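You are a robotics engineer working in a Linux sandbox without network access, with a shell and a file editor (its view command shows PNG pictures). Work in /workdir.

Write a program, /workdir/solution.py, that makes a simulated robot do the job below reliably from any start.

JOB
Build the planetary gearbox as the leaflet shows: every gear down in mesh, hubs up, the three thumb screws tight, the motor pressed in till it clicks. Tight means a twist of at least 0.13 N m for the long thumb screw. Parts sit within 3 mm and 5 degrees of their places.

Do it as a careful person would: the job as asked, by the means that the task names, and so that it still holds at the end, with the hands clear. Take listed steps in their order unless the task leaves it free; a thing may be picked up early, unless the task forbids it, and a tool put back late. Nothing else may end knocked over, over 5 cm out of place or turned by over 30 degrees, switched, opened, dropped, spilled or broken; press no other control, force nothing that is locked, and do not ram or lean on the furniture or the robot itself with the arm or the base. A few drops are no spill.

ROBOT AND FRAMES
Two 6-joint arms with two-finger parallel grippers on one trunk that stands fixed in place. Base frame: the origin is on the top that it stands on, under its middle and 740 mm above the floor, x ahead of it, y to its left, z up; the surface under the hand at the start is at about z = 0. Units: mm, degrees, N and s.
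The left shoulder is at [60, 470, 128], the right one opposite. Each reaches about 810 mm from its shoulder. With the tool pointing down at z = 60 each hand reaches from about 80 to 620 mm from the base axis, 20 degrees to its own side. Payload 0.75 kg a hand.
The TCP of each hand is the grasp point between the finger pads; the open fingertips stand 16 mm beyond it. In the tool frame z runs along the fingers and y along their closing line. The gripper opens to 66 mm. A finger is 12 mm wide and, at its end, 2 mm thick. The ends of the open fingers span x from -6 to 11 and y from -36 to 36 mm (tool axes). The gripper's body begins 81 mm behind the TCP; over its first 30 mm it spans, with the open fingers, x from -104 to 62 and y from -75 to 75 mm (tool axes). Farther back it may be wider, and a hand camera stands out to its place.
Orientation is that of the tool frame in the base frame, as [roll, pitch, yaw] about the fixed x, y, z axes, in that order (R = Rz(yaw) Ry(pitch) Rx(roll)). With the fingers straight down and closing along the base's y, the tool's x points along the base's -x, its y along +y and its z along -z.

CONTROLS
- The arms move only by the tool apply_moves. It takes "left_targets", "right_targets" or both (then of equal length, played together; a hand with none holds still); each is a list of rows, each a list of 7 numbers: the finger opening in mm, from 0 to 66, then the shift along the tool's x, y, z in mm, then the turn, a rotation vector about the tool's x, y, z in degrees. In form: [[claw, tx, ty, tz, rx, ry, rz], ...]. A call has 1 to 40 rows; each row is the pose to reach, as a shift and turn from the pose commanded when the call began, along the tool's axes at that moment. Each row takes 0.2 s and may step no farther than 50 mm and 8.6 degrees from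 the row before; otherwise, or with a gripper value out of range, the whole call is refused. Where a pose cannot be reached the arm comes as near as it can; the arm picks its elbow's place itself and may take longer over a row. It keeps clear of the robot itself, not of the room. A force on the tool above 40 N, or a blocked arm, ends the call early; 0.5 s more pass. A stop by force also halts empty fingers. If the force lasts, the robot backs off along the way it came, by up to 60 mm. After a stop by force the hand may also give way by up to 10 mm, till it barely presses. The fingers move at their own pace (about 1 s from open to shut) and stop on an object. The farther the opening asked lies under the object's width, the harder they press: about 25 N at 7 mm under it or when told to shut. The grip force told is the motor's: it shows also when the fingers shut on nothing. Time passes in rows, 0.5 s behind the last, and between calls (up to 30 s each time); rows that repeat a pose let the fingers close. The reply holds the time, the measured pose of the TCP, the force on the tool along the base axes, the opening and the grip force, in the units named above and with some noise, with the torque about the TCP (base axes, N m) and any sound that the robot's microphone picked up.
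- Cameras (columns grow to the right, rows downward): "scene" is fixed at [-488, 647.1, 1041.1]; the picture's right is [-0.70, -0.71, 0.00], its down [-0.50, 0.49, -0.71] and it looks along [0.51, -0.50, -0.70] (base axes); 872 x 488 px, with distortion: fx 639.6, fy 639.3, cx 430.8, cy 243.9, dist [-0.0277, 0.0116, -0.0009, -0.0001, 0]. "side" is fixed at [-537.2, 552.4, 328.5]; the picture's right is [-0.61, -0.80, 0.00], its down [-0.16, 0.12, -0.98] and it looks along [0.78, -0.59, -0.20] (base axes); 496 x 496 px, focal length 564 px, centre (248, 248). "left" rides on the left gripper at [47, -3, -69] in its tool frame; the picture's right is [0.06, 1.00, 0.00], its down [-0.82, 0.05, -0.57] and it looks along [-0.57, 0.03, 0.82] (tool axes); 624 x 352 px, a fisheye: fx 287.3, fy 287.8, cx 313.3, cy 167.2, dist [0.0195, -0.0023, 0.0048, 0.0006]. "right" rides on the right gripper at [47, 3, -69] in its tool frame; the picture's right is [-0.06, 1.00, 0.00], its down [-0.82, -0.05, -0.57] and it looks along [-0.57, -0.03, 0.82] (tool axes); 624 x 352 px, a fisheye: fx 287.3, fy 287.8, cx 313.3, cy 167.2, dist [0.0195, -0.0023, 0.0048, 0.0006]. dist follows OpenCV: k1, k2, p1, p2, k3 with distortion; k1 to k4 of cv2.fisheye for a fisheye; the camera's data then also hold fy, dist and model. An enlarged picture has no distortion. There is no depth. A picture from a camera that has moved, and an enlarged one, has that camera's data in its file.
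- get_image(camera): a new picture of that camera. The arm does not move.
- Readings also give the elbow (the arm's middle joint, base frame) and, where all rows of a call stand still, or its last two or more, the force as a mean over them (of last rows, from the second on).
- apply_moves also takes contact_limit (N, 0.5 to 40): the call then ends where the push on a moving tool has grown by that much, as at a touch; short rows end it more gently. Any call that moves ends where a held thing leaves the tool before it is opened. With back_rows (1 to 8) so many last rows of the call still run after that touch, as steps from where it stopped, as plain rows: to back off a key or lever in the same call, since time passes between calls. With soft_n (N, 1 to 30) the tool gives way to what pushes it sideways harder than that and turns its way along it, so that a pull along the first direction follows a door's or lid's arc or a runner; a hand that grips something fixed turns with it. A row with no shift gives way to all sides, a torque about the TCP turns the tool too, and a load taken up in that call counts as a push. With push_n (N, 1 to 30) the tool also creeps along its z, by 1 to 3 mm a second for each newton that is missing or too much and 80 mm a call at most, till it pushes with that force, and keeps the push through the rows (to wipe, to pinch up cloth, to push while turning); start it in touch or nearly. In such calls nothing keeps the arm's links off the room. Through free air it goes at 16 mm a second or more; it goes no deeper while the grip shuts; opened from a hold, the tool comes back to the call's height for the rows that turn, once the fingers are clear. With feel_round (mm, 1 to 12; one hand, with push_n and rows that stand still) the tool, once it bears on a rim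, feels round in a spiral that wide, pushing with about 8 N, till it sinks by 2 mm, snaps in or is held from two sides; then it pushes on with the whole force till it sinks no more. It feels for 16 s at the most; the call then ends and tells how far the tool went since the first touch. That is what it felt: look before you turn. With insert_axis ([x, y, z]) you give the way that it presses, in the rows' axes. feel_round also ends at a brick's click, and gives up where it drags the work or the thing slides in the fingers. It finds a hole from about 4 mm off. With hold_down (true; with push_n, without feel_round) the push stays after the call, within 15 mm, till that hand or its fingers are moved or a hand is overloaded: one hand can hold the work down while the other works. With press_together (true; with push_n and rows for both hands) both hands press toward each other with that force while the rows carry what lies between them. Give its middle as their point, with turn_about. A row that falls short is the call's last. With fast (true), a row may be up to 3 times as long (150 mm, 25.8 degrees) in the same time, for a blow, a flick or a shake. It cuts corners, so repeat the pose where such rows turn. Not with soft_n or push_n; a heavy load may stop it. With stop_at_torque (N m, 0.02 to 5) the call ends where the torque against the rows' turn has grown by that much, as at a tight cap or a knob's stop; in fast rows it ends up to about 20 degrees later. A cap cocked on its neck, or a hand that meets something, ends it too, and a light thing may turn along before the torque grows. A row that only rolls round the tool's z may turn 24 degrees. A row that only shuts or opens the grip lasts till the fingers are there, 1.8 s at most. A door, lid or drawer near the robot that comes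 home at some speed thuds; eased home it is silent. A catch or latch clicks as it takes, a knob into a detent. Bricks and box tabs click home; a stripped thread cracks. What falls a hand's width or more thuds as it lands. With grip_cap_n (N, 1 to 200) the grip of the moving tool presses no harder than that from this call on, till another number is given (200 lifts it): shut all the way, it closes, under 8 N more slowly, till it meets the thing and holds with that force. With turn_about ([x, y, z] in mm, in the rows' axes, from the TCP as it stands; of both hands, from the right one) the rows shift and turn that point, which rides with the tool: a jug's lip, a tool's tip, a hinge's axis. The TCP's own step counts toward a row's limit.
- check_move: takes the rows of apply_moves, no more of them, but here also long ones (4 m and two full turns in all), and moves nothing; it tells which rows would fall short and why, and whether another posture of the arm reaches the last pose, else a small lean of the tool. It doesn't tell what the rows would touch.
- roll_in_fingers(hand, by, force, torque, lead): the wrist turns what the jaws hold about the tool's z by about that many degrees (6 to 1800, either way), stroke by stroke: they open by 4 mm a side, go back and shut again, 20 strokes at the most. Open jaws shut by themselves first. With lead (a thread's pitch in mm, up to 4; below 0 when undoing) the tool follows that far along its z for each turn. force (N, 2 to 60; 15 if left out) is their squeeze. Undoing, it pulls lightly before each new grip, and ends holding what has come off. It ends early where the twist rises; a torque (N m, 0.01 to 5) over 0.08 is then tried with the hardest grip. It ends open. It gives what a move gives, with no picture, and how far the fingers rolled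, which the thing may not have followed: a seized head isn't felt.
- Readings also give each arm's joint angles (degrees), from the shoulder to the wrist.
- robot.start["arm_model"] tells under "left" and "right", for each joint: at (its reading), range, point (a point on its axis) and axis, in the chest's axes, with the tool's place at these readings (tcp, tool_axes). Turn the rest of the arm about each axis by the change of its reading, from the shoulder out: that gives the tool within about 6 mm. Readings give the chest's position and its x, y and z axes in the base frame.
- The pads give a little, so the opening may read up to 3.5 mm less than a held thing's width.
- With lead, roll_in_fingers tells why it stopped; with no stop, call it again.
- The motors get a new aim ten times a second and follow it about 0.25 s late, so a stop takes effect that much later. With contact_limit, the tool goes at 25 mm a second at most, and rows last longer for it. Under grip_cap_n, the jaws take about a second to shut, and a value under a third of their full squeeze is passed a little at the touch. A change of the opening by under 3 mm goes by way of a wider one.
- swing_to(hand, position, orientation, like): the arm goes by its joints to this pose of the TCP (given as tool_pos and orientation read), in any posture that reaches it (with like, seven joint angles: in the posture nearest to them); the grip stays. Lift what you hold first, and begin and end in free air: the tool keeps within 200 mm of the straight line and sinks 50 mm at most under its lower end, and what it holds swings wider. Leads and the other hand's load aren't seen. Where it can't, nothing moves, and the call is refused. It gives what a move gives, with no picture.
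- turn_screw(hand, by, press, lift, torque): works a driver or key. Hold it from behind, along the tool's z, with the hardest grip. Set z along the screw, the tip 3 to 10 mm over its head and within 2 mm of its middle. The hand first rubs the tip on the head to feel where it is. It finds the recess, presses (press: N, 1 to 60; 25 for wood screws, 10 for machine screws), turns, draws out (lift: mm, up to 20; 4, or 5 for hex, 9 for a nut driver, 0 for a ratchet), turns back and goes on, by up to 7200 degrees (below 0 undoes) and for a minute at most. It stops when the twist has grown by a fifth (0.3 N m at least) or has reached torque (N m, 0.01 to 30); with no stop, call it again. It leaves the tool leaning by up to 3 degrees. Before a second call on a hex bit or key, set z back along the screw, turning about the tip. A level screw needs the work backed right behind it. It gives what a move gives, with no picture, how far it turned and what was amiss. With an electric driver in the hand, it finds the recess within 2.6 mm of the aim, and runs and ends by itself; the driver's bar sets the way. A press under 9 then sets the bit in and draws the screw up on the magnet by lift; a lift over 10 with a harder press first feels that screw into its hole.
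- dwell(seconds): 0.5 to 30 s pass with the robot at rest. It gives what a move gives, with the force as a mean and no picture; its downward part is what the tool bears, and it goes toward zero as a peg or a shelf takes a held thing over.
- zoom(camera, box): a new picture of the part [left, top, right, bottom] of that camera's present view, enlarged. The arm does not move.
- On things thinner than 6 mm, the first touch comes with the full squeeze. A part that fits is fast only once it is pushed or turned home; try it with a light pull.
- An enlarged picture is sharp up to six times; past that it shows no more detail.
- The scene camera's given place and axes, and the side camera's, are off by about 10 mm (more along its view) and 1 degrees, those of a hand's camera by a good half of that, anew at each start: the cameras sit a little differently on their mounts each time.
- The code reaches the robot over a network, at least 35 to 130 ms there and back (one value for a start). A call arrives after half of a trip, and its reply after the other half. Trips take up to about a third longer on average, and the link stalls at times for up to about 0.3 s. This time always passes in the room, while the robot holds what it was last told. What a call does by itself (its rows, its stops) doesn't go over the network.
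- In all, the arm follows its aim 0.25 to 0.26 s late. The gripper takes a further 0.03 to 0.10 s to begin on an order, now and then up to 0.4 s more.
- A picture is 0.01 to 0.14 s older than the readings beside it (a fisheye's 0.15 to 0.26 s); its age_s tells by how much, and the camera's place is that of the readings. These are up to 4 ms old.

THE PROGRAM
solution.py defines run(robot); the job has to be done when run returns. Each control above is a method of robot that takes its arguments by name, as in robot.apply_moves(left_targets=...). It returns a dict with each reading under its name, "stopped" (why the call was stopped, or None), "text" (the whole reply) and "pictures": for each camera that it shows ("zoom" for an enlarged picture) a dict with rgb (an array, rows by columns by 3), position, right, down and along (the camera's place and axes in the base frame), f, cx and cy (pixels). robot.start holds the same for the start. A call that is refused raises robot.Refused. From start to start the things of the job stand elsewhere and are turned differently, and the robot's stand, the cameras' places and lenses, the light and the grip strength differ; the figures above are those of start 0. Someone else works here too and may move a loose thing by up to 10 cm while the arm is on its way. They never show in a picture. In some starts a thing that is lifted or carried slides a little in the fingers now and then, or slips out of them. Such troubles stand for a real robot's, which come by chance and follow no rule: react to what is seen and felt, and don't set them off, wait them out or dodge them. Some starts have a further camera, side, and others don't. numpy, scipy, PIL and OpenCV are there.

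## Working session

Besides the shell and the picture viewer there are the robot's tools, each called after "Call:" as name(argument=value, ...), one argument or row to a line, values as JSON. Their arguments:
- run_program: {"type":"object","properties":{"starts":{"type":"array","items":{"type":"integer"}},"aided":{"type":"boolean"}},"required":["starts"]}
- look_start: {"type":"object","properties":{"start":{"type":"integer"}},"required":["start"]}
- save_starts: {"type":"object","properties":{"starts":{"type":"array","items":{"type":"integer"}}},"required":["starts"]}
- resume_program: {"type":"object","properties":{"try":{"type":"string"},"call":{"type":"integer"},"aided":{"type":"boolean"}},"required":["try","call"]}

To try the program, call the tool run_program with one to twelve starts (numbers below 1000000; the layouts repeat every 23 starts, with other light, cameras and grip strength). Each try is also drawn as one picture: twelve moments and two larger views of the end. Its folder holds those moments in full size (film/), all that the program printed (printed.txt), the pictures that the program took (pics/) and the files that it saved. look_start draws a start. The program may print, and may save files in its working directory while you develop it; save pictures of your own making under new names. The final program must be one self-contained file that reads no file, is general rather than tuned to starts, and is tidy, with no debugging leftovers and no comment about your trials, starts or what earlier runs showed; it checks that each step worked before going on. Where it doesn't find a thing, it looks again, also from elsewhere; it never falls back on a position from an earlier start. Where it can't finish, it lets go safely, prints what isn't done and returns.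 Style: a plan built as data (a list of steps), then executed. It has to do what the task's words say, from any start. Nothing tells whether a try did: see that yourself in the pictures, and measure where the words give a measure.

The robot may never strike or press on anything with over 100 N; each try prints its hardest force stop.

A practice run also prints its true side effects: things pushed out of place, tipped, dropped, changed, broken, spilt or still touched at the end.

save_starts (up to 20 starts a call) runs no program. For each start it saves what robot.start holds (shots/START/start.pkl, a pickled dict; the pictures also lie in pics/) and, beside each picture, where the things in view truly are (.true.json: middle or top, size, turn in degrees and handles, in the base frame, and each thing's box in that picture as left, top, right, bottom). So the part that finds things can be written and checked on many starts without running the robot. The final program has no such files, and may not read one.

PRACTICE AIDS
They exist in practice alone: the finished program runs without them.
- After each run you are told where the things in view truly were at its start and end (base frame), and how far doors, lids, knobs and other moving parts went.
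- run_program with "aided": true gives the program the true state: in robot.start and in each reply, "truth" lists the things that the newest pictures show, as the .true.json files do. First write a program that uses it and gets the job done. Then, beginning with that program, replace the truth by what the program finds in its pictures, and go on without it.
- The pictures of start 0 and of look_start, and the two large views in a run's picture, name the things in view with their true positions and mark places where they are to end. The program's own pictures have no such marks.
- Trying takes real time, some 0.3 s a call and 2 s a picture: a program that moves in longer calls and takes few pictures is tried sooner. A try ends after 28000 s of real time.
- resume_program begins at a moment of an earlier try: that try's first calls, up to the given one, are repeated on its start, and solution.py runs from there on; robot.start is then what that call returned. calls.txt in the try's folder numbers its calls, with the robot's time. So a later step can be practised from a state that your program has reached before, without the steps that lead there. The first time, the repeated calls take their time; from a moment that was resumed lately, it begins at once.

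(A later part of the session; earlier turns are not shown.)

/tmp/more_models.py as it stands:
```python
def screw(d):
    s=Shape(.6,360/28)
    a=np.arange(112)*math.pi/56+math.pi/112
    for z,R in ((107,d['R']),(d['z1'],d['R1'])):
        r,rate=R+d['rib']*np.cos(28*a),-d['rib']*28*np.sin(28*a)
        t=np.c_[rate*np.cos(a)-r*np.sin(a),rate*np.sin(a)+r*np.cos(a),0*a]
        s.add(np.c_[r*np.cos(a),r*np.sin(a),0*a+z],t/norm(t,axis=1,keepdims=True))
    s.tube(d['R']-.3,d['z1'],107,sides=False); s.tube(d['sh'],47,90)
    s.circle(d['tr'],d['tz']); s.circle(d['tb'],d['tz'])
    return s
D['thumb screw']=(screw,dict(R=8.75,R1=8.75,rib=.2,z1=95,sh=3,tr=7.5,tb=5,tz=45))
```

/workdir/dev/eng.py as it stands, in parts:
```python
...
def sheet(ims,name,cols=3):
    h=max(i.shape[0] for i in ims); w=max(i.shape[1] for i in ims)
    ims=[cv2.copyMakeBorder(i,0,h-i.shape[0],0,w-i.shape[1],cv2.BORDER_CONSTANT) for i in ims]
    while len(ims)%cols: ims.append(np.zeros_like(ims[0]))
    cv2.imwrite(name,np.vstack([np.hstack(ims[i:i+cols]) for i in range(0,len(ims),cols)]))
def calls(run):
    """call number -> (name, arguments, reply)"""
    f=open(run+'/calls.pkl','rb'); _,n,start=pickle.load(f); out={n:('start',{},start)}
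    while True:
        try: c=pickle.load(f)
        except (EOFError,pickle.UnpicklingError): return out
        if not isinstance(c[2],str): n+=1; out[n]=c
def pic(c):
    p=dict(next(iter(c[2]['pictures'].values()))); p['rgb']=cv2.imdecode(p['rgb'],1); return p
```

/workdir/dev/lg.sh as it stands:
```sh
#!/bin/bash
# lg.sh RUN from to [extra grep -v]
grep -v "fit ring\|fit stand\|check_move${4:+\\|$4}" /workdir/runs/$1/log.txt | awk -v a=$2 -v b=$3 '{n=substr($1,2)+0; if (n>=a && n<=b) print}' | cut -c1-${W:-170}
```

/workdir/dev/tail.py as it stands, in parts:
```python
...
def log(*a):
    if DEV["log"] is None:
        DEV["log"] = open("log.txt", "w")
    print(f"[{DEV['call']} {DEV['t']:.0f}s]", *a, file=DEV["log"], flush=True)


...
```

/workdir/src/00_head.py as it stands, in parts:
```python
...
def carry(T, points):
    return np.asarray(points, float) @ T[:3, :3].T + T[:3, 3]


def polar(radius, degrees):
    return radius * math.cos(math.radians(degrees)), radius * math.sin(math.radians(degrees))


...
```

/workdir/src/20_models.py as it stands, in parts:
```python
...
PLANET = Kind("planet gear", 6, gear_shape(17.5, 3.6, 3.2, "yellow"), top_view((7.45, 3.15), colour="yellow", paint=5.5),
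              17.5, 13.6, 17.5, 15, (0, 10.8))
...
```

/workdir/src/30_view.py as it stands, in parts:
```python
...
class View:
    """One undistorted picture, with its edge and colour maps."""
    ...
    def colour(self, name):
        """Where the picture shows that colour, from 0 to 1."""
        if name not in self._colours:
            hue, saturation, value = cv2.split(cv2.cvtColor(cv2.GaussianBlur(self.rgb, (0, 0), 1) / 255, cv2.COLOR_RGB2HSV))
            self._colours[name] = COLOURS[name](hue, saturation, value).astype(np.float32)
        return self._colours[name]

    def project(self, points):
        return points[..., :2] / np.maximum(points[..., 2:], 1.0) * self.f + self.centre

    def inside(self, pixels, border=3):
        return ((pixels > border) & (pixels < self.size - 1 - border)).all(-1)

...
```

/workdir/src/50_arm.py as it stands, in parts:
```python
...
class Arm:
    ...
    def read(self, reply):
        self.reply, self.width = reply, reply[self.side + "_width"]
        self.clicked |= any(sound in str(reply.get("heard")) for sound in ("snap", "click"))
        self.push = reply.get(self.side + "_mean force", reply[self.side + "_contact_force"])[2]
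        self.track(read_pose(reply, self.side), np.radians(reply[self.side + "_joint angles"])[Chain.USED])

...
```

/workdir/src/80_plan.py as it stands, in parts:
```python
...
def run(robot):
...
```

```bash
cd /workdir; python3 - <<'E'
import glob,re
for f in sorted(glob.glob('runs/023*/log.txt')):
    L=open(f).read().split('\n'); run=f.split('/')[1]
    for i,l in enumerate(L):
        if ' resight ' in l or ' inspect ' in l:
            j=i-1; fits=[]
            while ' fit ' in L[j]: fits.append(L[j]); j-=1
            m=re.search(r'd \[(.*?)\] \[(.*?)\] chi (\S+)',fits[0]); d=[float(x) for x in m[1].split()]; r=[float(x) for x in m[2].split()]
            if (len(fits)>1 or float(m[3])>4 or max(map(abs,d))>2.5) and 'start13' not in run: print(run[4:],len(fits),fits[0].strip()[:130],l.split()[2])
E
W=150 dev/lg.sh 023_start19 56 100 "fit motor\|fit thumb\|fit lid" | head -60
```

```text
start10 1 [227 368s]       fit planet gear: 0.56 n309 paint 1.0 d [-0.96  0.39  0.24] [1.31 4.65 0.05] chi 5.2 f1548 0.2s inspect
start10 1 [315 503s]       fit planet gear: 0.51 n325 paint 1.0 d [ 0.04 -0.08  0.04] [-0.06 -0.02 -5.19] chi 6.4 f1518 0.2s inspect
start10 1 [435 687s]       fit thumb screw: 0.52 n218 paint 1.0 d [-0.09 -2.7   0.49] [-0.65  0.73  0.19] chi 2.5 f767 0.1s resight
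start10 1 [641 1108s]       fit motor: 0.62 n369 paint 1.0 d [-0.35 -0.5   4.66] [-0.83 -0.11 -0.02] chi 5.4 f888 0.2s resight
start11 1 [146 246s]       fit planet gear: 0.50 n629 paint 1.0 d [1.14 0.44 3.02] [ 0.23 -0.05  0.06] chi 2.5 f1632 0.4s resight
start11 1 [170 279s]       fit planet gear: 0.52 n627 paint 1.0 d [1.24 0.47 2.85] [0.03 0.43 0.01] chi 2.6 f1630 0.4s resight
start11 1 [195 315s]       fit planet gear: 0.52 n626 paint 1.0 d [ 2.   -0.74  2.72] [-0.41 -0.37 -0.16] chi 2.1 f1634 0.4s resight
start11 2 [388 607s]       fit lid: 0.54 n832 paint 1.0 d [-0.25  0.05 -4.07] [ 0.05  0.45 -0.03] chi 1.6 f439 1.0s inspect
start11 1 [402 626s]       fit thumb screw: 0.47 n218 paint 1.0 d [ 0.3  -2.7   0.28] [-0.68  0.94  0.13] chi 3.0 f841 0.1s resight
start11 2 [422 662s]       fit thumb screw: 0.49 n107 paint 1.0 d [-0.53  0.33 -1.39] [ 0.04  0.1  -0.26] chi 0.6 f746 0.3s inspect
start11 2 [454 716s]       fit thumb screw: 0.52 n108 paint 1.0 d [-2.97  0.78 -2.64] [0.46 1.69 0.2 ] chi 1.1 f746 0.4s inspect
start12 1 [258 422s]       fit ring gear: 0.72 n392 paint 1.0 d [-2.62  1.6  -0.11] [-0.36 -0.03 -4.93] chi 2.5 f437 0.1s inspect
start12 1 [465 772s]       fit thumb screw: 0.51 n114 paint 1.0 d [-2.93 -0.12  0.22] [0.21 1.94 0.36] chi 3.2 f697 0.0s inspect
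start12 1 [493 822s]       fit thumb screw: 0.38 n124 paint 1.0 d [-0.63 -0.64  0.01] [-0.24  0.55  2.82] chi 4.9 f684 0.0s inspect
start14 1 [426 689s]       fit thumb screw: 0.48 n218 paint 1.0 d [-3.31 -2.41 -0.07] [-0.54  1.02 -0.  ] chi 2.7 f818 0.1s resight
start14 1 [477 783s]       fit thumb screw: 0.55 n112 paint 1.0 d [-2.56  0.31  0.06] [0.17 1.43 0.16] chi 2.1 f744 0.0s inspect
start15 1 [587 1065s]       fit motor: 0.49 n369 paint 1.0 d [-0.02 -1.51  4.59] [-1.23 -0.7   0.3 ] chi 6.0 f944 0.2s resight
start16 2 [229 390s]       fit green carrier: 0.58 n473 paint 1.0 d [-1.23  0.94  0.07] [-0.05  0.1  -3.03] chi 0.8 f773 0.5s inspect
start16 1 [415 703s]       fit thumb screw: 0.53 n259 paint 1.0 d [-0.14  0.12 -0.05] [-0.01  0.06  2.45] chi 4.1 f735 0.0s inspect
start16 2 [427 726s]       fit thumb screw: 0.54 n107 paint 1.0 d [-0.13  0.35  0.11] [0.37 0.18 5.64] chi 0.9 f734 0.3s inspect
start16 2 [459 784s]       fit thumb screw: 0.58 n109 paint 1.0 d [-1.9  -0.31 -0.01] [ 0.19  1.34 -7.61] chi 1.3 f733 0.4s inspect
start16 1 [600 1097s]       fit motor: 0.59 n379 paint 1.0 d [ 0.26 -0.71  4.26] [-0.91  0.15  0.15] chi 5.0 f973 0.2s resight
start17 1 [431 695s]       fit thumb screw: 0.68 n277 paint 1.0 d [-0.99  3.46 -0.96] [1.76 0.19 0.23] chi 2.5 f773 0.1s inspect
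start17 1 [597 1046s]       fit motor: 0.62 n381 paint 1.0 d [-0.38 -0.79  4.86] [-1.07  0.88  0.08] chi 6.0 f1017 0.2s resight
start18 1 [544 938s]       fit thumb screw: 0.46 n109 paint 1.0 d [-1.25  0.21 -1.28] [ 0.08  0.92 -1.69] chi 4.1 f729 0.0s inspect
start18 1 [679 1239s]       fit motor: 0.62 n381 paint 1.0 d [ 0.09 -0.01  4.11] [0.09 0.67 0.11] chi 4.6 f994 0.2s resight
start8 1 [188 325s]       fit planet gear: 0.52 n315 paint 1.0 d [-0.07 -0.05  0.29] [-0.11 -0.03  3.54] chi 4.4 f1634 0.2s inspect
start8 1 [471 775s]       fit thumb screw: 0.49 n216 paint 1.0 d [-1.12 -2.77 -0.18] [-0.27  0.78 -0.09] chi 2.5 f858 0.1s resight
start9 1 [629 1158s]       fit motor: 0.60 n381 paint 1.0 d [ 0.34 -0.85  4.39] [-0.75 -0.15  0.06] chi 5.0 f980 0.2s resight
[56 111s]       fit planet gear: 0.48 n607 paint 1.0 d [-0.11 -0.79  1.68] [ -0.87  -0.35 -10.19] chi 1.4 f503 0.4s
[57 111s]       fit planet gear: 0.62 n615 paint 1.0 d [-0.06 -0.57  1.87] [ 0.45  0.17 -0.37] chi 0.7 f1634 0.5s
[57 111s]       fit planet gear: 0.40 n660 paint 1.0 d [ 0.18 -0.63  0.61] [-0.41  0.04 -3.75] chi 0.7 f503 0.3s
[58 111s]       fit planet gear: 0.63 n660 paint 1.0 d [ 0.1  -0.3   2.32] [-0.09 -0.22  0.21] chi 0.5 f1639 0.5s
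[58 111s]       fit planet gear: 0.47 n227 paint 1.0 d [-1.71 -2.27  4.17] [ -0.61  -0.22 -18.  ] chi 1.4 f503 0.2s
[59 111s]       fit planet gear: 0.59 n224 paint 1.0 d [-0.03  1.1  -0.14] [0.17 0.06 0.55] chi 0.5 f1611 0.4s
[59 111s]       fit planet gear: 0.52 n303 paint 1.0 d [-0.19 -0.01  0.59] [-0.51 -0.37 -3.48] chi 0.9 f503 0.2s
[60 111s]       fit planet gear: 0.64 n288 paint 0.8 d [0.56 0.06 2.82] [ 0.47  0.12 -0.1 ] chi 0.9 f1620 0.5s
[60 111s]       fit planet gear: 0.18 n181 paint 1.0 d [3.43 7.11 4.04] [-0.03  0.41  9.46] chi 4.4 f503 0.2s
[64 120s]   travel right to [  70. -190.  195.] yaw 0 miss [-0.57 -0.77 -1.17]
[66 122s]   travel right to [  70.   -201.07  195.  ] yaw 0 miss [ 1.57 -0.4   0.28]
[67 122s]       fit planet gear: 0.46 n666 paint 0.2 d [-2.36  1.7   0.87] [ -0.23  -0.18 -17.63] chi 1.6 f503 0.5s
[68 124s]   travel right to [  70. -190.  195.] yaw 0 miss [ 0.15 -1.16 -0.67]
[70 127s]   travel right to [  30. -260.  195.] yaw 0 miss [0.98 0.58 0.12]
[71 127s]       fit planet gear: 0.50 n569 paint 1.0 d [-0.39 -0.46  1.88] [-0.59  0.03 12.49] chi 0.9 f503 0.4s
[72 127s]       fit planet gear: 0.62 n568 paint 1.0 d [ 0.09 -0.45  1.64] [ 0.17 -0.13 -0.09] chi 0.4 f1598 0.7s
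[72 127s]       fit planet gear: 0.47 n665 paint 0.3 d [-1.13  0.66  0.77] [-0.31 -0.   19.37] chi 0.9 f503 0.5s
[73 133s]   travel right to [ 110. -100.  195.] yaw 0 miss [ 0.61 -1.45 -1.98]
[75 137s]   travel right to [ 170. -150.  195.] yaw 0 miss [1.22 0.04 0.08]
[77 141s]   travel right to [  70. -335.  195.] yaw 40 miss [ 2.02 -0.09  0.55]
[79 145s]   travel right to [ 190. -310.  195.] yaw 0 miss [-0.58 -0.78 -1.2 ]
[81 148s]   travel right to [ 150. -360.  195.] yaw 0 miss [ 0.69 -0.71 -0.01]
[83 152s]   travel right to [ 270. -230.  195.] yaw 0 miss [-0.06 -1.55 -0.88]
[85 156s]   travel right to [270. -60. 195.] yaw 0 miss [-0.52 -1.03 -1.61]
[86 156s]       fit planet gear: 0.25 n515 paint 1.0 d [-5.55 -1.15  4.54] [ 0.01  0.33 -5.14] chi 1.1 f503 0.0s
[87 156s]       fit planet gear: 0.25 n532 paint 1.0 d [-9.01 -2.81  9.39] [-0.05  0.34  9.  ] chi 2.5 f1604 0.4s
[87 156s]       fit planet gear: 0.19 n528 paint 0.6 d [ 0.02  0.1  -0.46] [-0.1  -0.03 16.46] chi 0.3 f503 0.0s
[88 161s]   travel right to [ 200. -320.  205.] yaw 0 miss [ 0.18 -0.05  0.44]
[89 166s]   travel left to [110. 100. 195.] yaw 0 miss [-0.92  0.32 -0.66]
[91 170s]   travel left to [270.  60. 195.] yaw 0 miss [ 0.69  1.36 -2.57]
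[93 174s]   travel left to [170. 150. 195.] yaw 0 miss [ 0.03 -1.12  0.22]
[95 178s]   travel left to [ 70. 190. 195.] yaw 0 miss [ 0.35 -0.18  0.94]
[97 181s]   travel left to [ 30. 260. 195.] yaw 0 miss [-0.33 -0.79  0.52]
[99 186s]   travel left to [270. 230. 195.] yaw 0 miss [-0.43  1.71 -1.52]
```

```bash
cd /workdir; grep -n "fit planet.*paint 0\.[0-6]" runs/023_start*/log.txt | cut -c1-110 | head -12; python3 - <<'E'
exec(open('/workdir/dev/eng.py').read())
C=calls('runs/023_start19'); ims=[]
for n in (67,72):
    p=pic(C[n]); v=View(p); im=p['rgb'][...,::-1].copy(); ims+= [im, (np.dstack([v.colour('yellow')]*3)*255).astype('uint8')]
sheet([cv2.resize(i,None,fx=.8,fy=.8) for i in ims],'view/m1.png',2)
E
```

```text
runs/023_start11/log.txt:96:[61 119s]       fit planet gear: 0.40 n617 paint 0.6 d [-0.4   0.79 -1.81] [-0.47 
runs/023_start11/log.txt:97:[62 119s]       fit planet gear: 0.55 n610 paint 0.6 d [ 0.06  0.05 -0.58] [ 0.01 
runs/023_start11/log.txt:98:[62 119s]       fit planet gear: 0.41 n674 paint 0.5 d [-1.68  1.61 -3.11] [ -0.33
runs/023_start11/log.txt:100:[63 119s]       fit planet gear: 0.41 n622 paint 0.0 d [-1.07  1.32 -1.74] [-0.06
runs/023_start13/log.txt:72:[48 101s]       fit planet gear: 0.51 n646 paint 0.4 d [-2.37 -2.21 -1.25] [  0.04
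runs/023_start13/log.txt:95:[60 116s]       fit planet gear: 0.09 n529 paint 0.4 d [ 2.72 -0.63 -2.75] [-0.01 
runs/023_start13/log.txt:101:[64 123s]       fit planet gear: 0.47 n656 paint 0.6 d [-0.61  1.87 -1.44] [-0.24
runs/023_start13/log.txt:102:[65 123s]       fit planet gear: 0.62 n656 paint 0.6 d [ 0.09 -0.18  1.7 ] [-0.23
runs/023_start16/log.txt:71:[47 107s]       fit planet gear: 0.10 n626 paint 0.4 d [ 0.34 -5.24 -8.07] [-0.2  
runs/023_start17/log.txt:93:[61 121s]       fit planet gear: 0.49 n642 paint 0.4 d [-1.15 -0.61 -1.68] [-0.08 
runs/023_start17/log.txt:95:[62 121s]       fit planet gear: 0.47 n599 paint 0.3 d [-0.5   1.97 -0.86] [-0.35 
runs/023_start17/log.txt:96:[62 121s]       fit planet gear: 0.49 n666 paint 0.3 d [-2.12  1.33 -1.99] [-0.38 
```

View /workdir/view/m1.png

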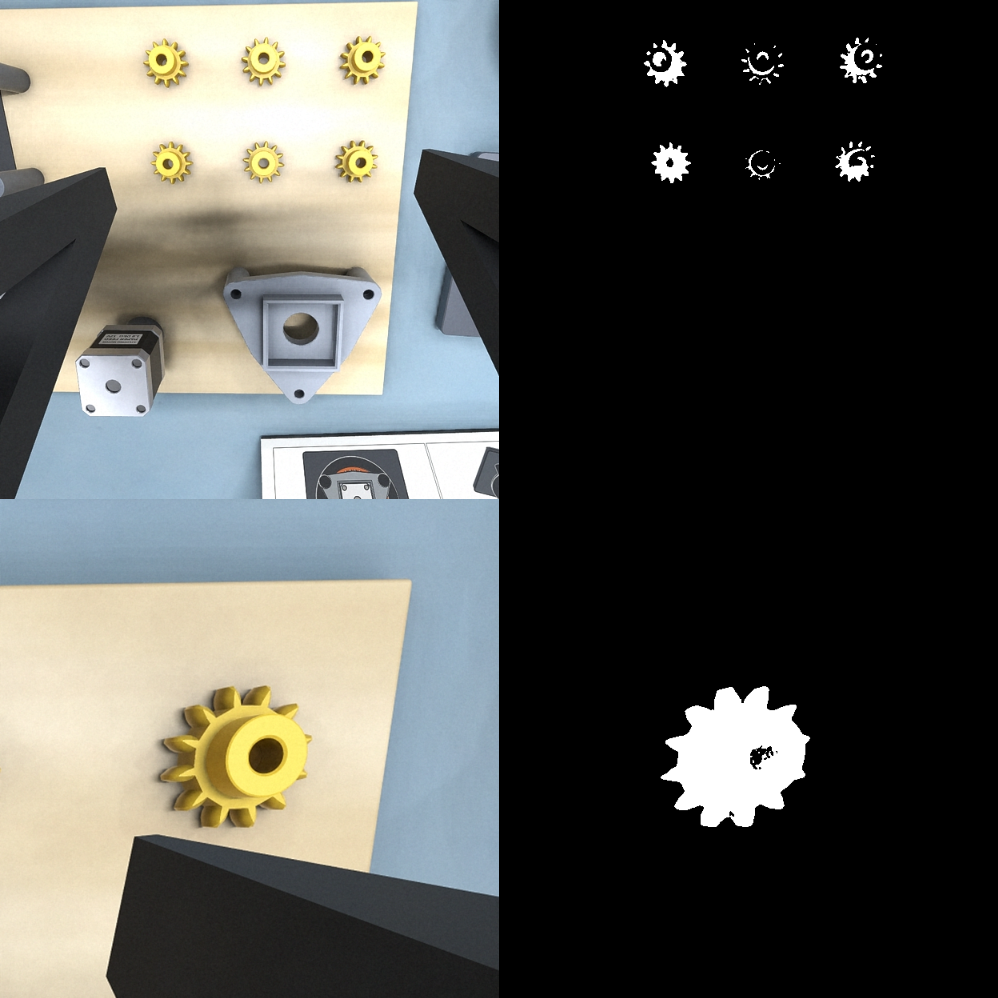

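```bash
cd /workdir; cat src/10_shape.py; python3 - <<'E'
import json,glob
seen={}
for f in glob.glob('/workdir/shots/*/pics/*.true.json')+glob.glob('/workdir/shots/*/*.true.json'):
    d=json.load(open(f))
    for t in (d if isinstance(d,list) else d.get('things',d.get('truth',[]))):
        seen.setdefault(t['name'],t)
for k,t in seen.items(): print(str(t)[:200])
E
ls dev; sed -n 1,40p dev/metro2.py
```

```text
# ---------------------------------------------------------------- wire models

class Shape:
    """The edges of a part as points with tangents, and the simple solids that hide what lies behind them."""

    def __init__(self, spacing, period=0.0, colour=None):
        self.spacing, self.period, self.colour = spacing, period, colour
        self.points, self.tangents, self.paint = np.zeros((0, 3)), np.zeros((0, 3)), np.zeros((0, 3))
        self.posts, self.tubes, self.blocks, self.folds = [], [], [], np.zeros((0, 4, 3))

    def add(self, points, tangents):
        self.points, self.tangents = np.vstack([self.points, points]), np.vstack([self.tangents, tangents])

    def circle(self, r, z, at=(0, 0), arc=(0, 360)):
        span = math.radians(arc[1] - arc[0])
        n = max(round(r * span / self.spacing), math.ceil(2.5 * span))
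        a = math.radians(arc[0]) + span * (np.arange(n) + 0.5) / n
        self.add(np.c_[at[0] + r * np.cos(a), at[1] + r * np.sin(a), np.full(n, z)],
                  np.c_[-np.sin(a), np.cos(a), np.zeros(n)])

    def line(self, a, b):
        a, b = np.array(a, float), np.array(b, float)
        n = max(1, round(norm(b - a) / self.spacing))
        self.add(a + np.outer((np.arange(n) + 0.5) / n, b - a), np.tile((b - a) / norm(b - a), (n, 1)))

    def outline(self, corners, z):
        for a, b in zip(corners, [*corners[1:], corners[0]]):
            self.line([*a, z], [*b, z])

    def tube(self, r, z0, z1, bore=0.0, at=(0, 0), sides=True):
        self.tubes.append((*at, bore, r, z0, z1))
        if sides:
            self.posts.append((*at, r, z0 + 0.6, z1 - 0.6))

    def block(self, corners):
        planes = ConvexHull(corners).equations
        self.blocks.append(planes[np.unique(planes.round(4), axis=0, return_index=True)[1]])

    def solid(self, corners, keep):
        """A block whose edges show only where they form its outline; keep says which points of them count."""
        self.block(corners)
        hull = ConvexHull(corners)
        for face, neighbours, plane in zip(hull.simplices, hull.neighbors, hull.equations[:, :3]):
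            for k, other in enumerate(hull.equations[neighbours, :3]):
                if plane @ other < 0.9999 and tuple(plane) < tuple(other):
                    edge = Shape(self.spacing)
                    edge.line(*hull.points[np.delete(face, k)])
                    folds = [[[p, t, plane, other]] for p, t in zip(edge.points, edge.tangents) if keep(p)]
                    self.folds = np.vstack([self.folds, *folds])

    def prism(self, corners, z0, z1):
        self.block([[*c, z] for c in corners for z in (z0, z1)])

    def painted(self, r, z, at=(0, 0), n=12):
        """Marks a ring of spots that show the part's colour."""
        self.paint = np.vstack([self.paint, [[*np.add(at, polar(r, 360 * (i + 0.5) / n)), z] for i in range(n)]])

    def edges(self, eye):
        """All edge points and their tangents, with the flanks of the round posts as seen from the eye."""
        facing = np.einsum("nk,nfk->nf", eye - self.folds[:, 0], self.folds[:, 2:]) > 0
        outline = self.folds[facing[:, 0] != facing[:, 1]]
        points, tangents = [self.points, outline[:, 0]], [self.tangents, outline[:, 1]]
        for x, y, r, z0, z1 in self.posts:
            away = math.hypot(eye[0] - x, eye[1] - y)
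            n = max(1, round((z1 - z0) / self.spacing / 1.5))
            for side in (-1, 1):
                a = math.atan2(eye[1] - y, eye[0] - x) + side * math.acos(min(1.0, r / away))
                points.append(np.c_[np.full(n, x + r * math.cos(a)), np.full(n, y + r * math.sin(a)),
                                    z0 + (z1 - z0) * (np.arange(n) + 0.5) / n])
                tangents.append(np.tile([0, 0, 1.0], (n, 1)))
        return np.vstack(points), np.vstack(tangents)

    def hides(self, points, eye, margin):
        """Which points the solids, grown by the margin, hide from the eye."""
        ray = eye - points
        ray[np.abs(ray) < 1e-9] = 1e-9
        hidden = np.zeros(len(points), bool)
        if self.tubes:
            x, y, bore, r, z0, z1 = np.array(self.tubes).T[:, :, None]
            ta, tb = (z0 - margin - points[:, 2]) / ray[:, 2], (z1 + margin - points[:, 2]) / ray[:, 2]
            t0, t1 = np.maximum(np.minimum(ta, tb), 0), np.minimum(np.maximum(ta, tb), 1)
            px, py, dx, dy = points[:, 0] - x, points[:, 1] - y, ray[:, 0], ray[:, 1]
            nearest = np.clip(-(px * dx + py * dy) / (dx * dx + dy * dy), t0, t1)
            least, first, last = (np.hypot(px + t * dx, py + t * dy) for t in (nearest, t0, t1))
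            in_wall = (bore == 0) | (np.maximum(first, last) > bore - margin)
            hidden |= ((t0 < t1) & (least < r + margin) & in_wall).any(0)
        for planes in self.blocks:
            gap, rate = points @ planes[:, :3].T + planes[:, 3] - margin, ray @ planes[:, :3].T
            t = -gap / np.where(np.abs(rate) < 1e-9, 1e-9, rate)
            enter = np.where(rate < -1e-9, t, 0).max(1).clip(0)
            hidden |= enter < np.where(rate >= -1e-9, t, 1).min(1).clip(None, 1)
        return hidden

{'name': 'gearbox stand', 'centre': [145.0, 4.0, 20.0], 'size': [140.0, 130.0, 40.0], 'yaw': -89.0, 'tilt': 0, 'foot_top_z': [0.0, 40.0], 'box': [208, 268, 296, 320]}
{'name': 'wide ball bearing', 'centre': [25.0, 140.0, 13.0], 'size': [28.0, 28.0, 8.0], 'yaw': -90.0, 'tilt': 0, 'foot_top_z': [9.0, 17.0], 'box': [279, 335, 295, 348]}
{'name': 'blue planet carrier', 'centre': [45.0, 330.0, 33.0], 'size': [58.0, 58.0, 48.0], 'yaw': -90.0, 'tilt': 0, 'foot_top_z': [9.0, 57.0], 'box': [211, 370, 250, 405]}
{'name': 'green planet carrier', 'centre': [45.0, 230.0, 29.0], 'size': [58.0, 58.0, 40.0], 'yaw': -90.0, 'tilt': 0, 'foot_top_z': [9.0, 49.0], 'box': [238, 340, 275, 375]}
{'name': 'orange ring gear', 'centre': [180.0, 308.0, 23.0], 'size': [99.0, 98.0, 28.0], 'yaw': -90.0, 'tilt': 0, 'foot_top_z': [9.0, 37.0], 'box': [131, 350, 154, 374]}
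{'name': 'yellow planet gear', 'centre': [67.0, -140.0, 18.0], 'size': [26.0, 26.0, 17.0], 'yaw': -87.0, 'tilt': 0, 'foot_top_z': [9.0, 26.0], 'box': [308, 259, 317, 269]}
{'name': 'red sun gear', 'centre': [87.0, 140.0, 24.0], 'size': [27.0, 27.0, 30.0], 'yaw': -90.0, 'tilt': 0, 'foot_top_z': [9.0, 39.0], 'box': [246, 319, 262, 339]}
{'name': 'grey gearbox lid', 'centre': [182.0, -170.0, 32.0], 'size': [100.0, 94.0, 45.0], 'yaw': -88.0, 'tilt': 0, 'foot_top_z': [9.0, 54.0], 'box': [248, 228, 293, 264]}
{'name': 'long thumb screw', 'centre': [148.0, -351.0, 63.0], 'size': [18.0, 18.0, 107.0], 'yaw': -87.0, 'tilt': 0, 'foot_top_z': [9.0, 116.0], 'box': [307, 180, 315, 207]}
a.py
an1.py
an2.py
an3.py
an4.py
an5.py
base0.py
base1.py
build.py
bundle.py
cal1.pkl
cal1.py
cal2.py
dims.json
eng.py
finger.py
lg.sh
metro.py
metro2.py
mock.py
models.py
mont.py
mounts.pkl
replay.py
show.py
spots.py
stats.py
sub.py
tail.py
tight.py
x_move.py
x_steps.py
x_survey.py
"""metro2.py kind fixed,keys [k=v ...]: refits a model's dimensions to the close-ups of recorded tries."""
exec(open('/workdir/dev/eng.py').read())
def gear(d):
    s=Shape(.6,30)
    for r,z in ((d['hub'],d['Hh']),(d['hub'],d['zt']),(d['bc'],d['H']),(d['b'],d['zb'])): s.circle(r,z)
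    s.tube(d['hub'],d['zt'],d['Hh'],bore=d['b']); s.tube(d['root'],.5,d['zt'],sides=False)
    for a in range(0,360,30):
        T=flat(yaw=a)
        star=carry(T,[[d['r1'],-d['w1'],d['zt']],[d['rt'],0,d['zt']],[d['r1'],d['w1'],d['zt']]])
        s.line(star[0],star[1]); s.line(star[1],star[2]); s.line(star[2],carry(flat(yaw=30),star[0]))
        s.circle(d['root'],d['z0'],arc=(a+9,a+21))
        body=[[r,sg*w,z] for sg in (-1,1) for r,w in ((9.0,d['w0']),(d['mid'],d['mw']),(d['tip'],d['tw'])) for z in (d['zl'],d['zu'])]
        s.solid(np.vstack([carry(T,body),star]),lambda p: norm(p[:2])>10.0 and p[2]<7.9)
    return s
def screw(d):
    s=Shape(.6,360/28)
    a=np.arange(112)*math.pi/56
    r,rate=d['R']+d['rib']*np.cos(28*a),-d['rib']*28*np.sin(28*a)
    s.circle(d['R'],107); s.circle(d['R'],d['z1']); s.tube(d['R']-.3,d['z1'],107,sides=False); s.tube(d['sh'],d['z0'],90)
    return s
D={'planet gear':(gear,dict(hub=7.5,H=17.5,Hh=17.1,zt=8.5,bc=3.6,b=3.15,zb=17.05,root=9.5,r1=9.35,w1=.75,rt=12.3,z0=.5,w0=1.4,mid=11.6,mw=1.5,tip=13.45,tw=.5,zl=2,zu=6.5)),
 'sun gear':(gear,dict(hub=7.5,H=30.3,Hh=29.9,zt=8.5,bc=4.13,b=2.71,zb=29.1,root=9.5,r1=9.35,w1=.75,rt=12.3,z0=.5,w0=1.4,mid=11.6,mw=1.5,tip=13.45,tw=.5,zl=2,zu=6.5)),
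 'thumb screw':(screw,dict(R=8.8,rib=.2,z1=95,sh=3,z0=46))}
if os.path.exists('/tmp/more_models.py'): exec(open('/tmp/more_models.py').read())
name=sys.argv[1]; fixed=sys.argv[2].split(','); build,d=D[name]; d=dict(d)
for a in sys.argv[3:]: k,v=a.split('='); d[k]=float(v)
views=[]
for run in os.environ.get('RUNS','012_start1 012_start7 012_start0').split():
    C=calls('runs/'+run)
    for v in pickle.load(open(f'runs/{run}/views.pkl','rb')):
        for f in v['fits']:
            if f['kind']==name and f['seen'] and (not f['built'] or 'BUILT' in os.environ) and norm(f['T'][:3,3])<float(os.environ.get('FAR',175)):
                others=[(finger_shape(round(v['width'])),*f['others'][0][1:])]+[(KINDS[o[0]].shape,*o[1:]) for o in f['others'][1:] if o[0] in KINDS]
                views.append([f"{run[-1]}:{v['call']}",C[v['call']],f['T'],0,f['T'],others])
views=views[::max(1,len(views)//14)]
for x in views: x[1]=View(pic(x[1]))
keys=[k for k in d if k not in fixed]; K=inv(spread(2,.4,3))
def nearest(q,P,eye):
    Q=q.edges(eye)[0]; return Q[((P[:,None]-Q[None])**2).sum(2).argmin(1)]-P
for it,width in enumerate([4,3,3,2.5,2,2,1.5,1.5,1.2,1,1,1]):
```

```bash
cd /workdir; python3 - <<'E'
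exec(open('/workdir/dev/eng.py').read())
# hue/saturation of planets and of the wood in the wide survey pictures
for run in sorted(glob.glob('runs/023_start*')):
    C=calls(run); V=pickle.load(open(run+'/views.pkl','rb')); P=[];W=[]
    for v in V:
        if v['call']>130: break
        for f in v['fits']:
            if f['kind']=='planet gear' and f['seen'] and not f['held'] and not f['built']:
                w=View(pic(C[v['call']])); hsv=cv2.cvtColor(cv2.GaussianBlur(w.rgb,(0,0),1)/255,cv2.COLOR_RGB2HSV)
                for pts,L in ((PLANET.shape.paint[:12],P),(np.array([[*polar(22,a),0] for a in range(0,360,30)]),W)):
                    px=w.project(carry(f['T'],pts)); px=px[w.inside(px)].round().astype(int); L.append(np.median(hsv[px[:,1],px[:,0]],axis=0))
    P,W=np.array(P),np.array(W); print(run[9:],'planet hue',P[:,0].min().round(),P[:,0].max().round(),'sat',P[:,1].min().round(2),P[:,1].max().round(2),'| wood hue',np.percentile(W[:,0],[20,100]).round(),'sat',W[:,1].max().round(2))
E
python3 - <<'E'
import json,numpy as np,cv2
j=json.load(open('/workdir/start0/pics/000_scene.json')); print({k:j[k] for k in j if k in('position','f','cx','cy')})
im=cv2.imread('/workdir/start0/pics/000_scene.png'); cv2.imwrite('/workdir/view/m1.png',cv2.resize(im,None,fx=1.6,fy=1.6))
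E
```

```text
start10 planet hue 50.0 52.0 sat 0.55 0.66 | wood hue [46. 47.] sat 0.2
start11 planet hue 48.0 89.0 sat 0.03 0.59 | wood hue [37. 38.] sat 0.17
start12 planet hue 46.0 52.0 sat 0.5 0.66 | wood hue [37. 39.] sat 0.32
start13 planet hue 48.0 55.0 sat 0.47 0.61 | wood hue [39. 42.] sat 0.31
start14 planet hue 45.0 46.0 sat 0.55 0.7 | wood hue [34. 35.] sat 0.31
start15 planet hue 49.0 50.0 sat 0.56 0.68 | wood hue [43. 44.] sat 0.26
start16 planet hue 45.0 52.0 sat 0.36 0.65 | wood hue [37. 38.] sat 0.27
start17 planet hue 51.0 53.0 sat 0.52 0.64 | wood hue [44. 46.] sat 0.22
start18 planet hue 47.0 48.0 sat 0.57 0.67 | wood hue [41. 41.] sat 0.24
start19 planet hue 48.0 60.0 sat 0.46 0.59 | wood hue [40. 52.] sat 0.2
start8 planet hue 48.0 55.0 sat 0.47 0.6 | wood hue [38. 41.] sat 0.28
start9 planet hue 46.0 47.0 sat 0.57 0.65 | wood hue [33. 34.] sat 0.22
{'position': [-488.0, 647.1, 1041.1], 'f': 639.6, 'cx': 430.8, 'cy': 243.9}
```

View /workdir/view/m1.png

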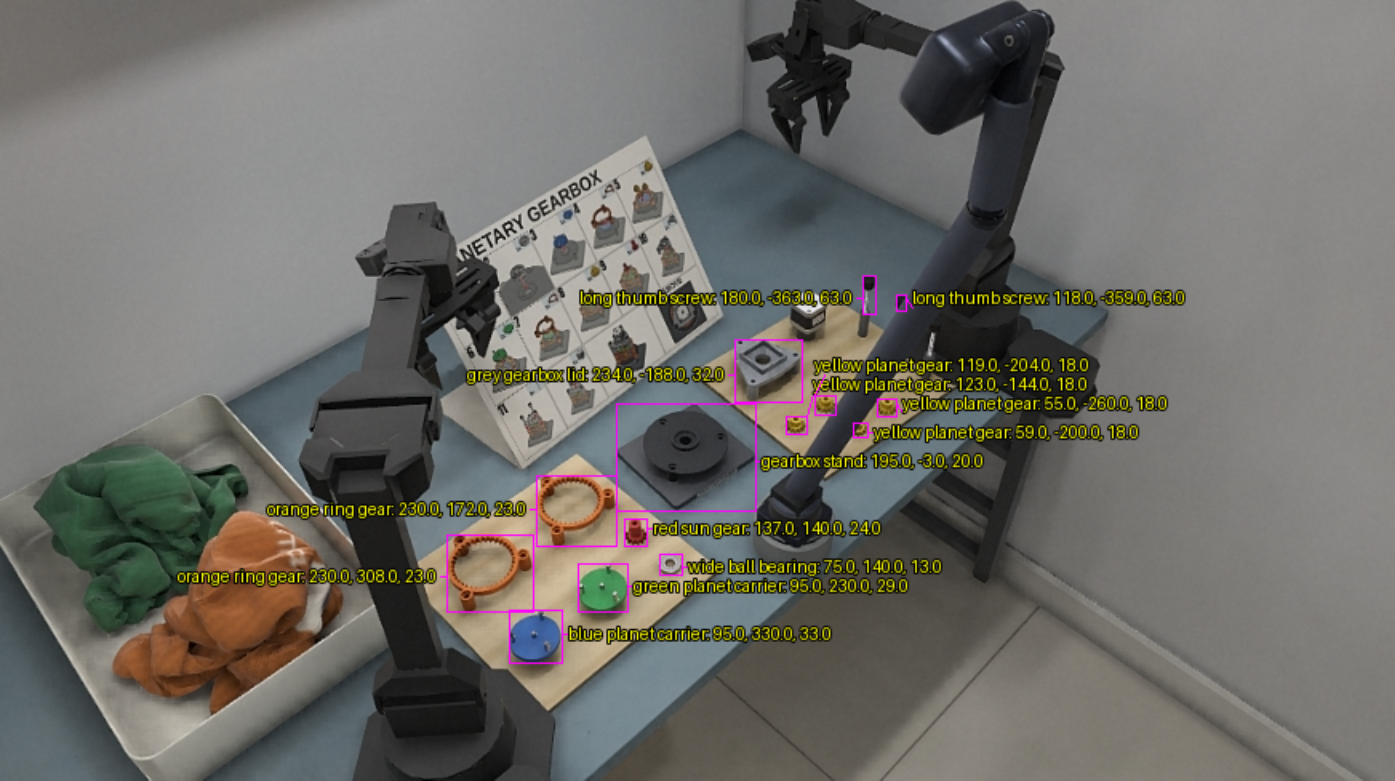

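```bash
cd /workdir; python3 - <<'E'
import json,numpy as np,cv2,glob
j=json.load(open('/workdir/start0/pics/000_scene.json'))
R=np.array([j['right'],j['down'],j['along']]).T; C=np.array(j['position'])
def at(u,v,z=None,y=None):
    d=R@[(u/1.6-j['cx'])/j['f'],(v/1.6-j['cy'])/j['f'],1]
    return (C+d*((z-C[2])/d[2] if y is None else (y-C[1])/d[1])).round()
a,b=at(523,467,0),at(722,317,0); print('foot',a,b,'back',at(437,410,0),'top',at(647,138,y=b[1]))
for z in (60,100): print('tub',z,at(208,397,z),at(150,757,z),at(350,560,z))
print('table edge',at(660,705,0),at(1107,315,0),'board',at(575,455,9),at(548,707,9),at(712,563,9),at(420,580,9))
ims=[cv2.resize(cv2.imread(f)[60:480,0:700],None,fx=.46,fy=.46) for f in sorted(glob.glob('/workdir/shots/*/pics/000_scene.png'))[:20]]
print(len(ims))
while len(ims)%4: ims.append(ims[0]*0)
cv2.imwrite('/workdir/view/m1.png',np.vstack([np.hstack(ims[i:i+4]) for i in range(0,len(ims),4)]))
E
```

```text
foot [320. 163.   0.] [ 348. -253.    0.] back [492. 183.   0.] top [ 510. -253.  248.]
tub 60 [675. 417.  60.] [231. 697.  60.] [301. 425.  60.]
tub 100 [628. 427. 100.] [201. 695. 100.] [269. 434. 100.]
table edge [-64. 273.   0.] [ -75. -686.    0.] board [280. 104.   9.] [ 17. 365.   9.] [ 25. 100.   9.] [257. 369.   9.]
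20
```

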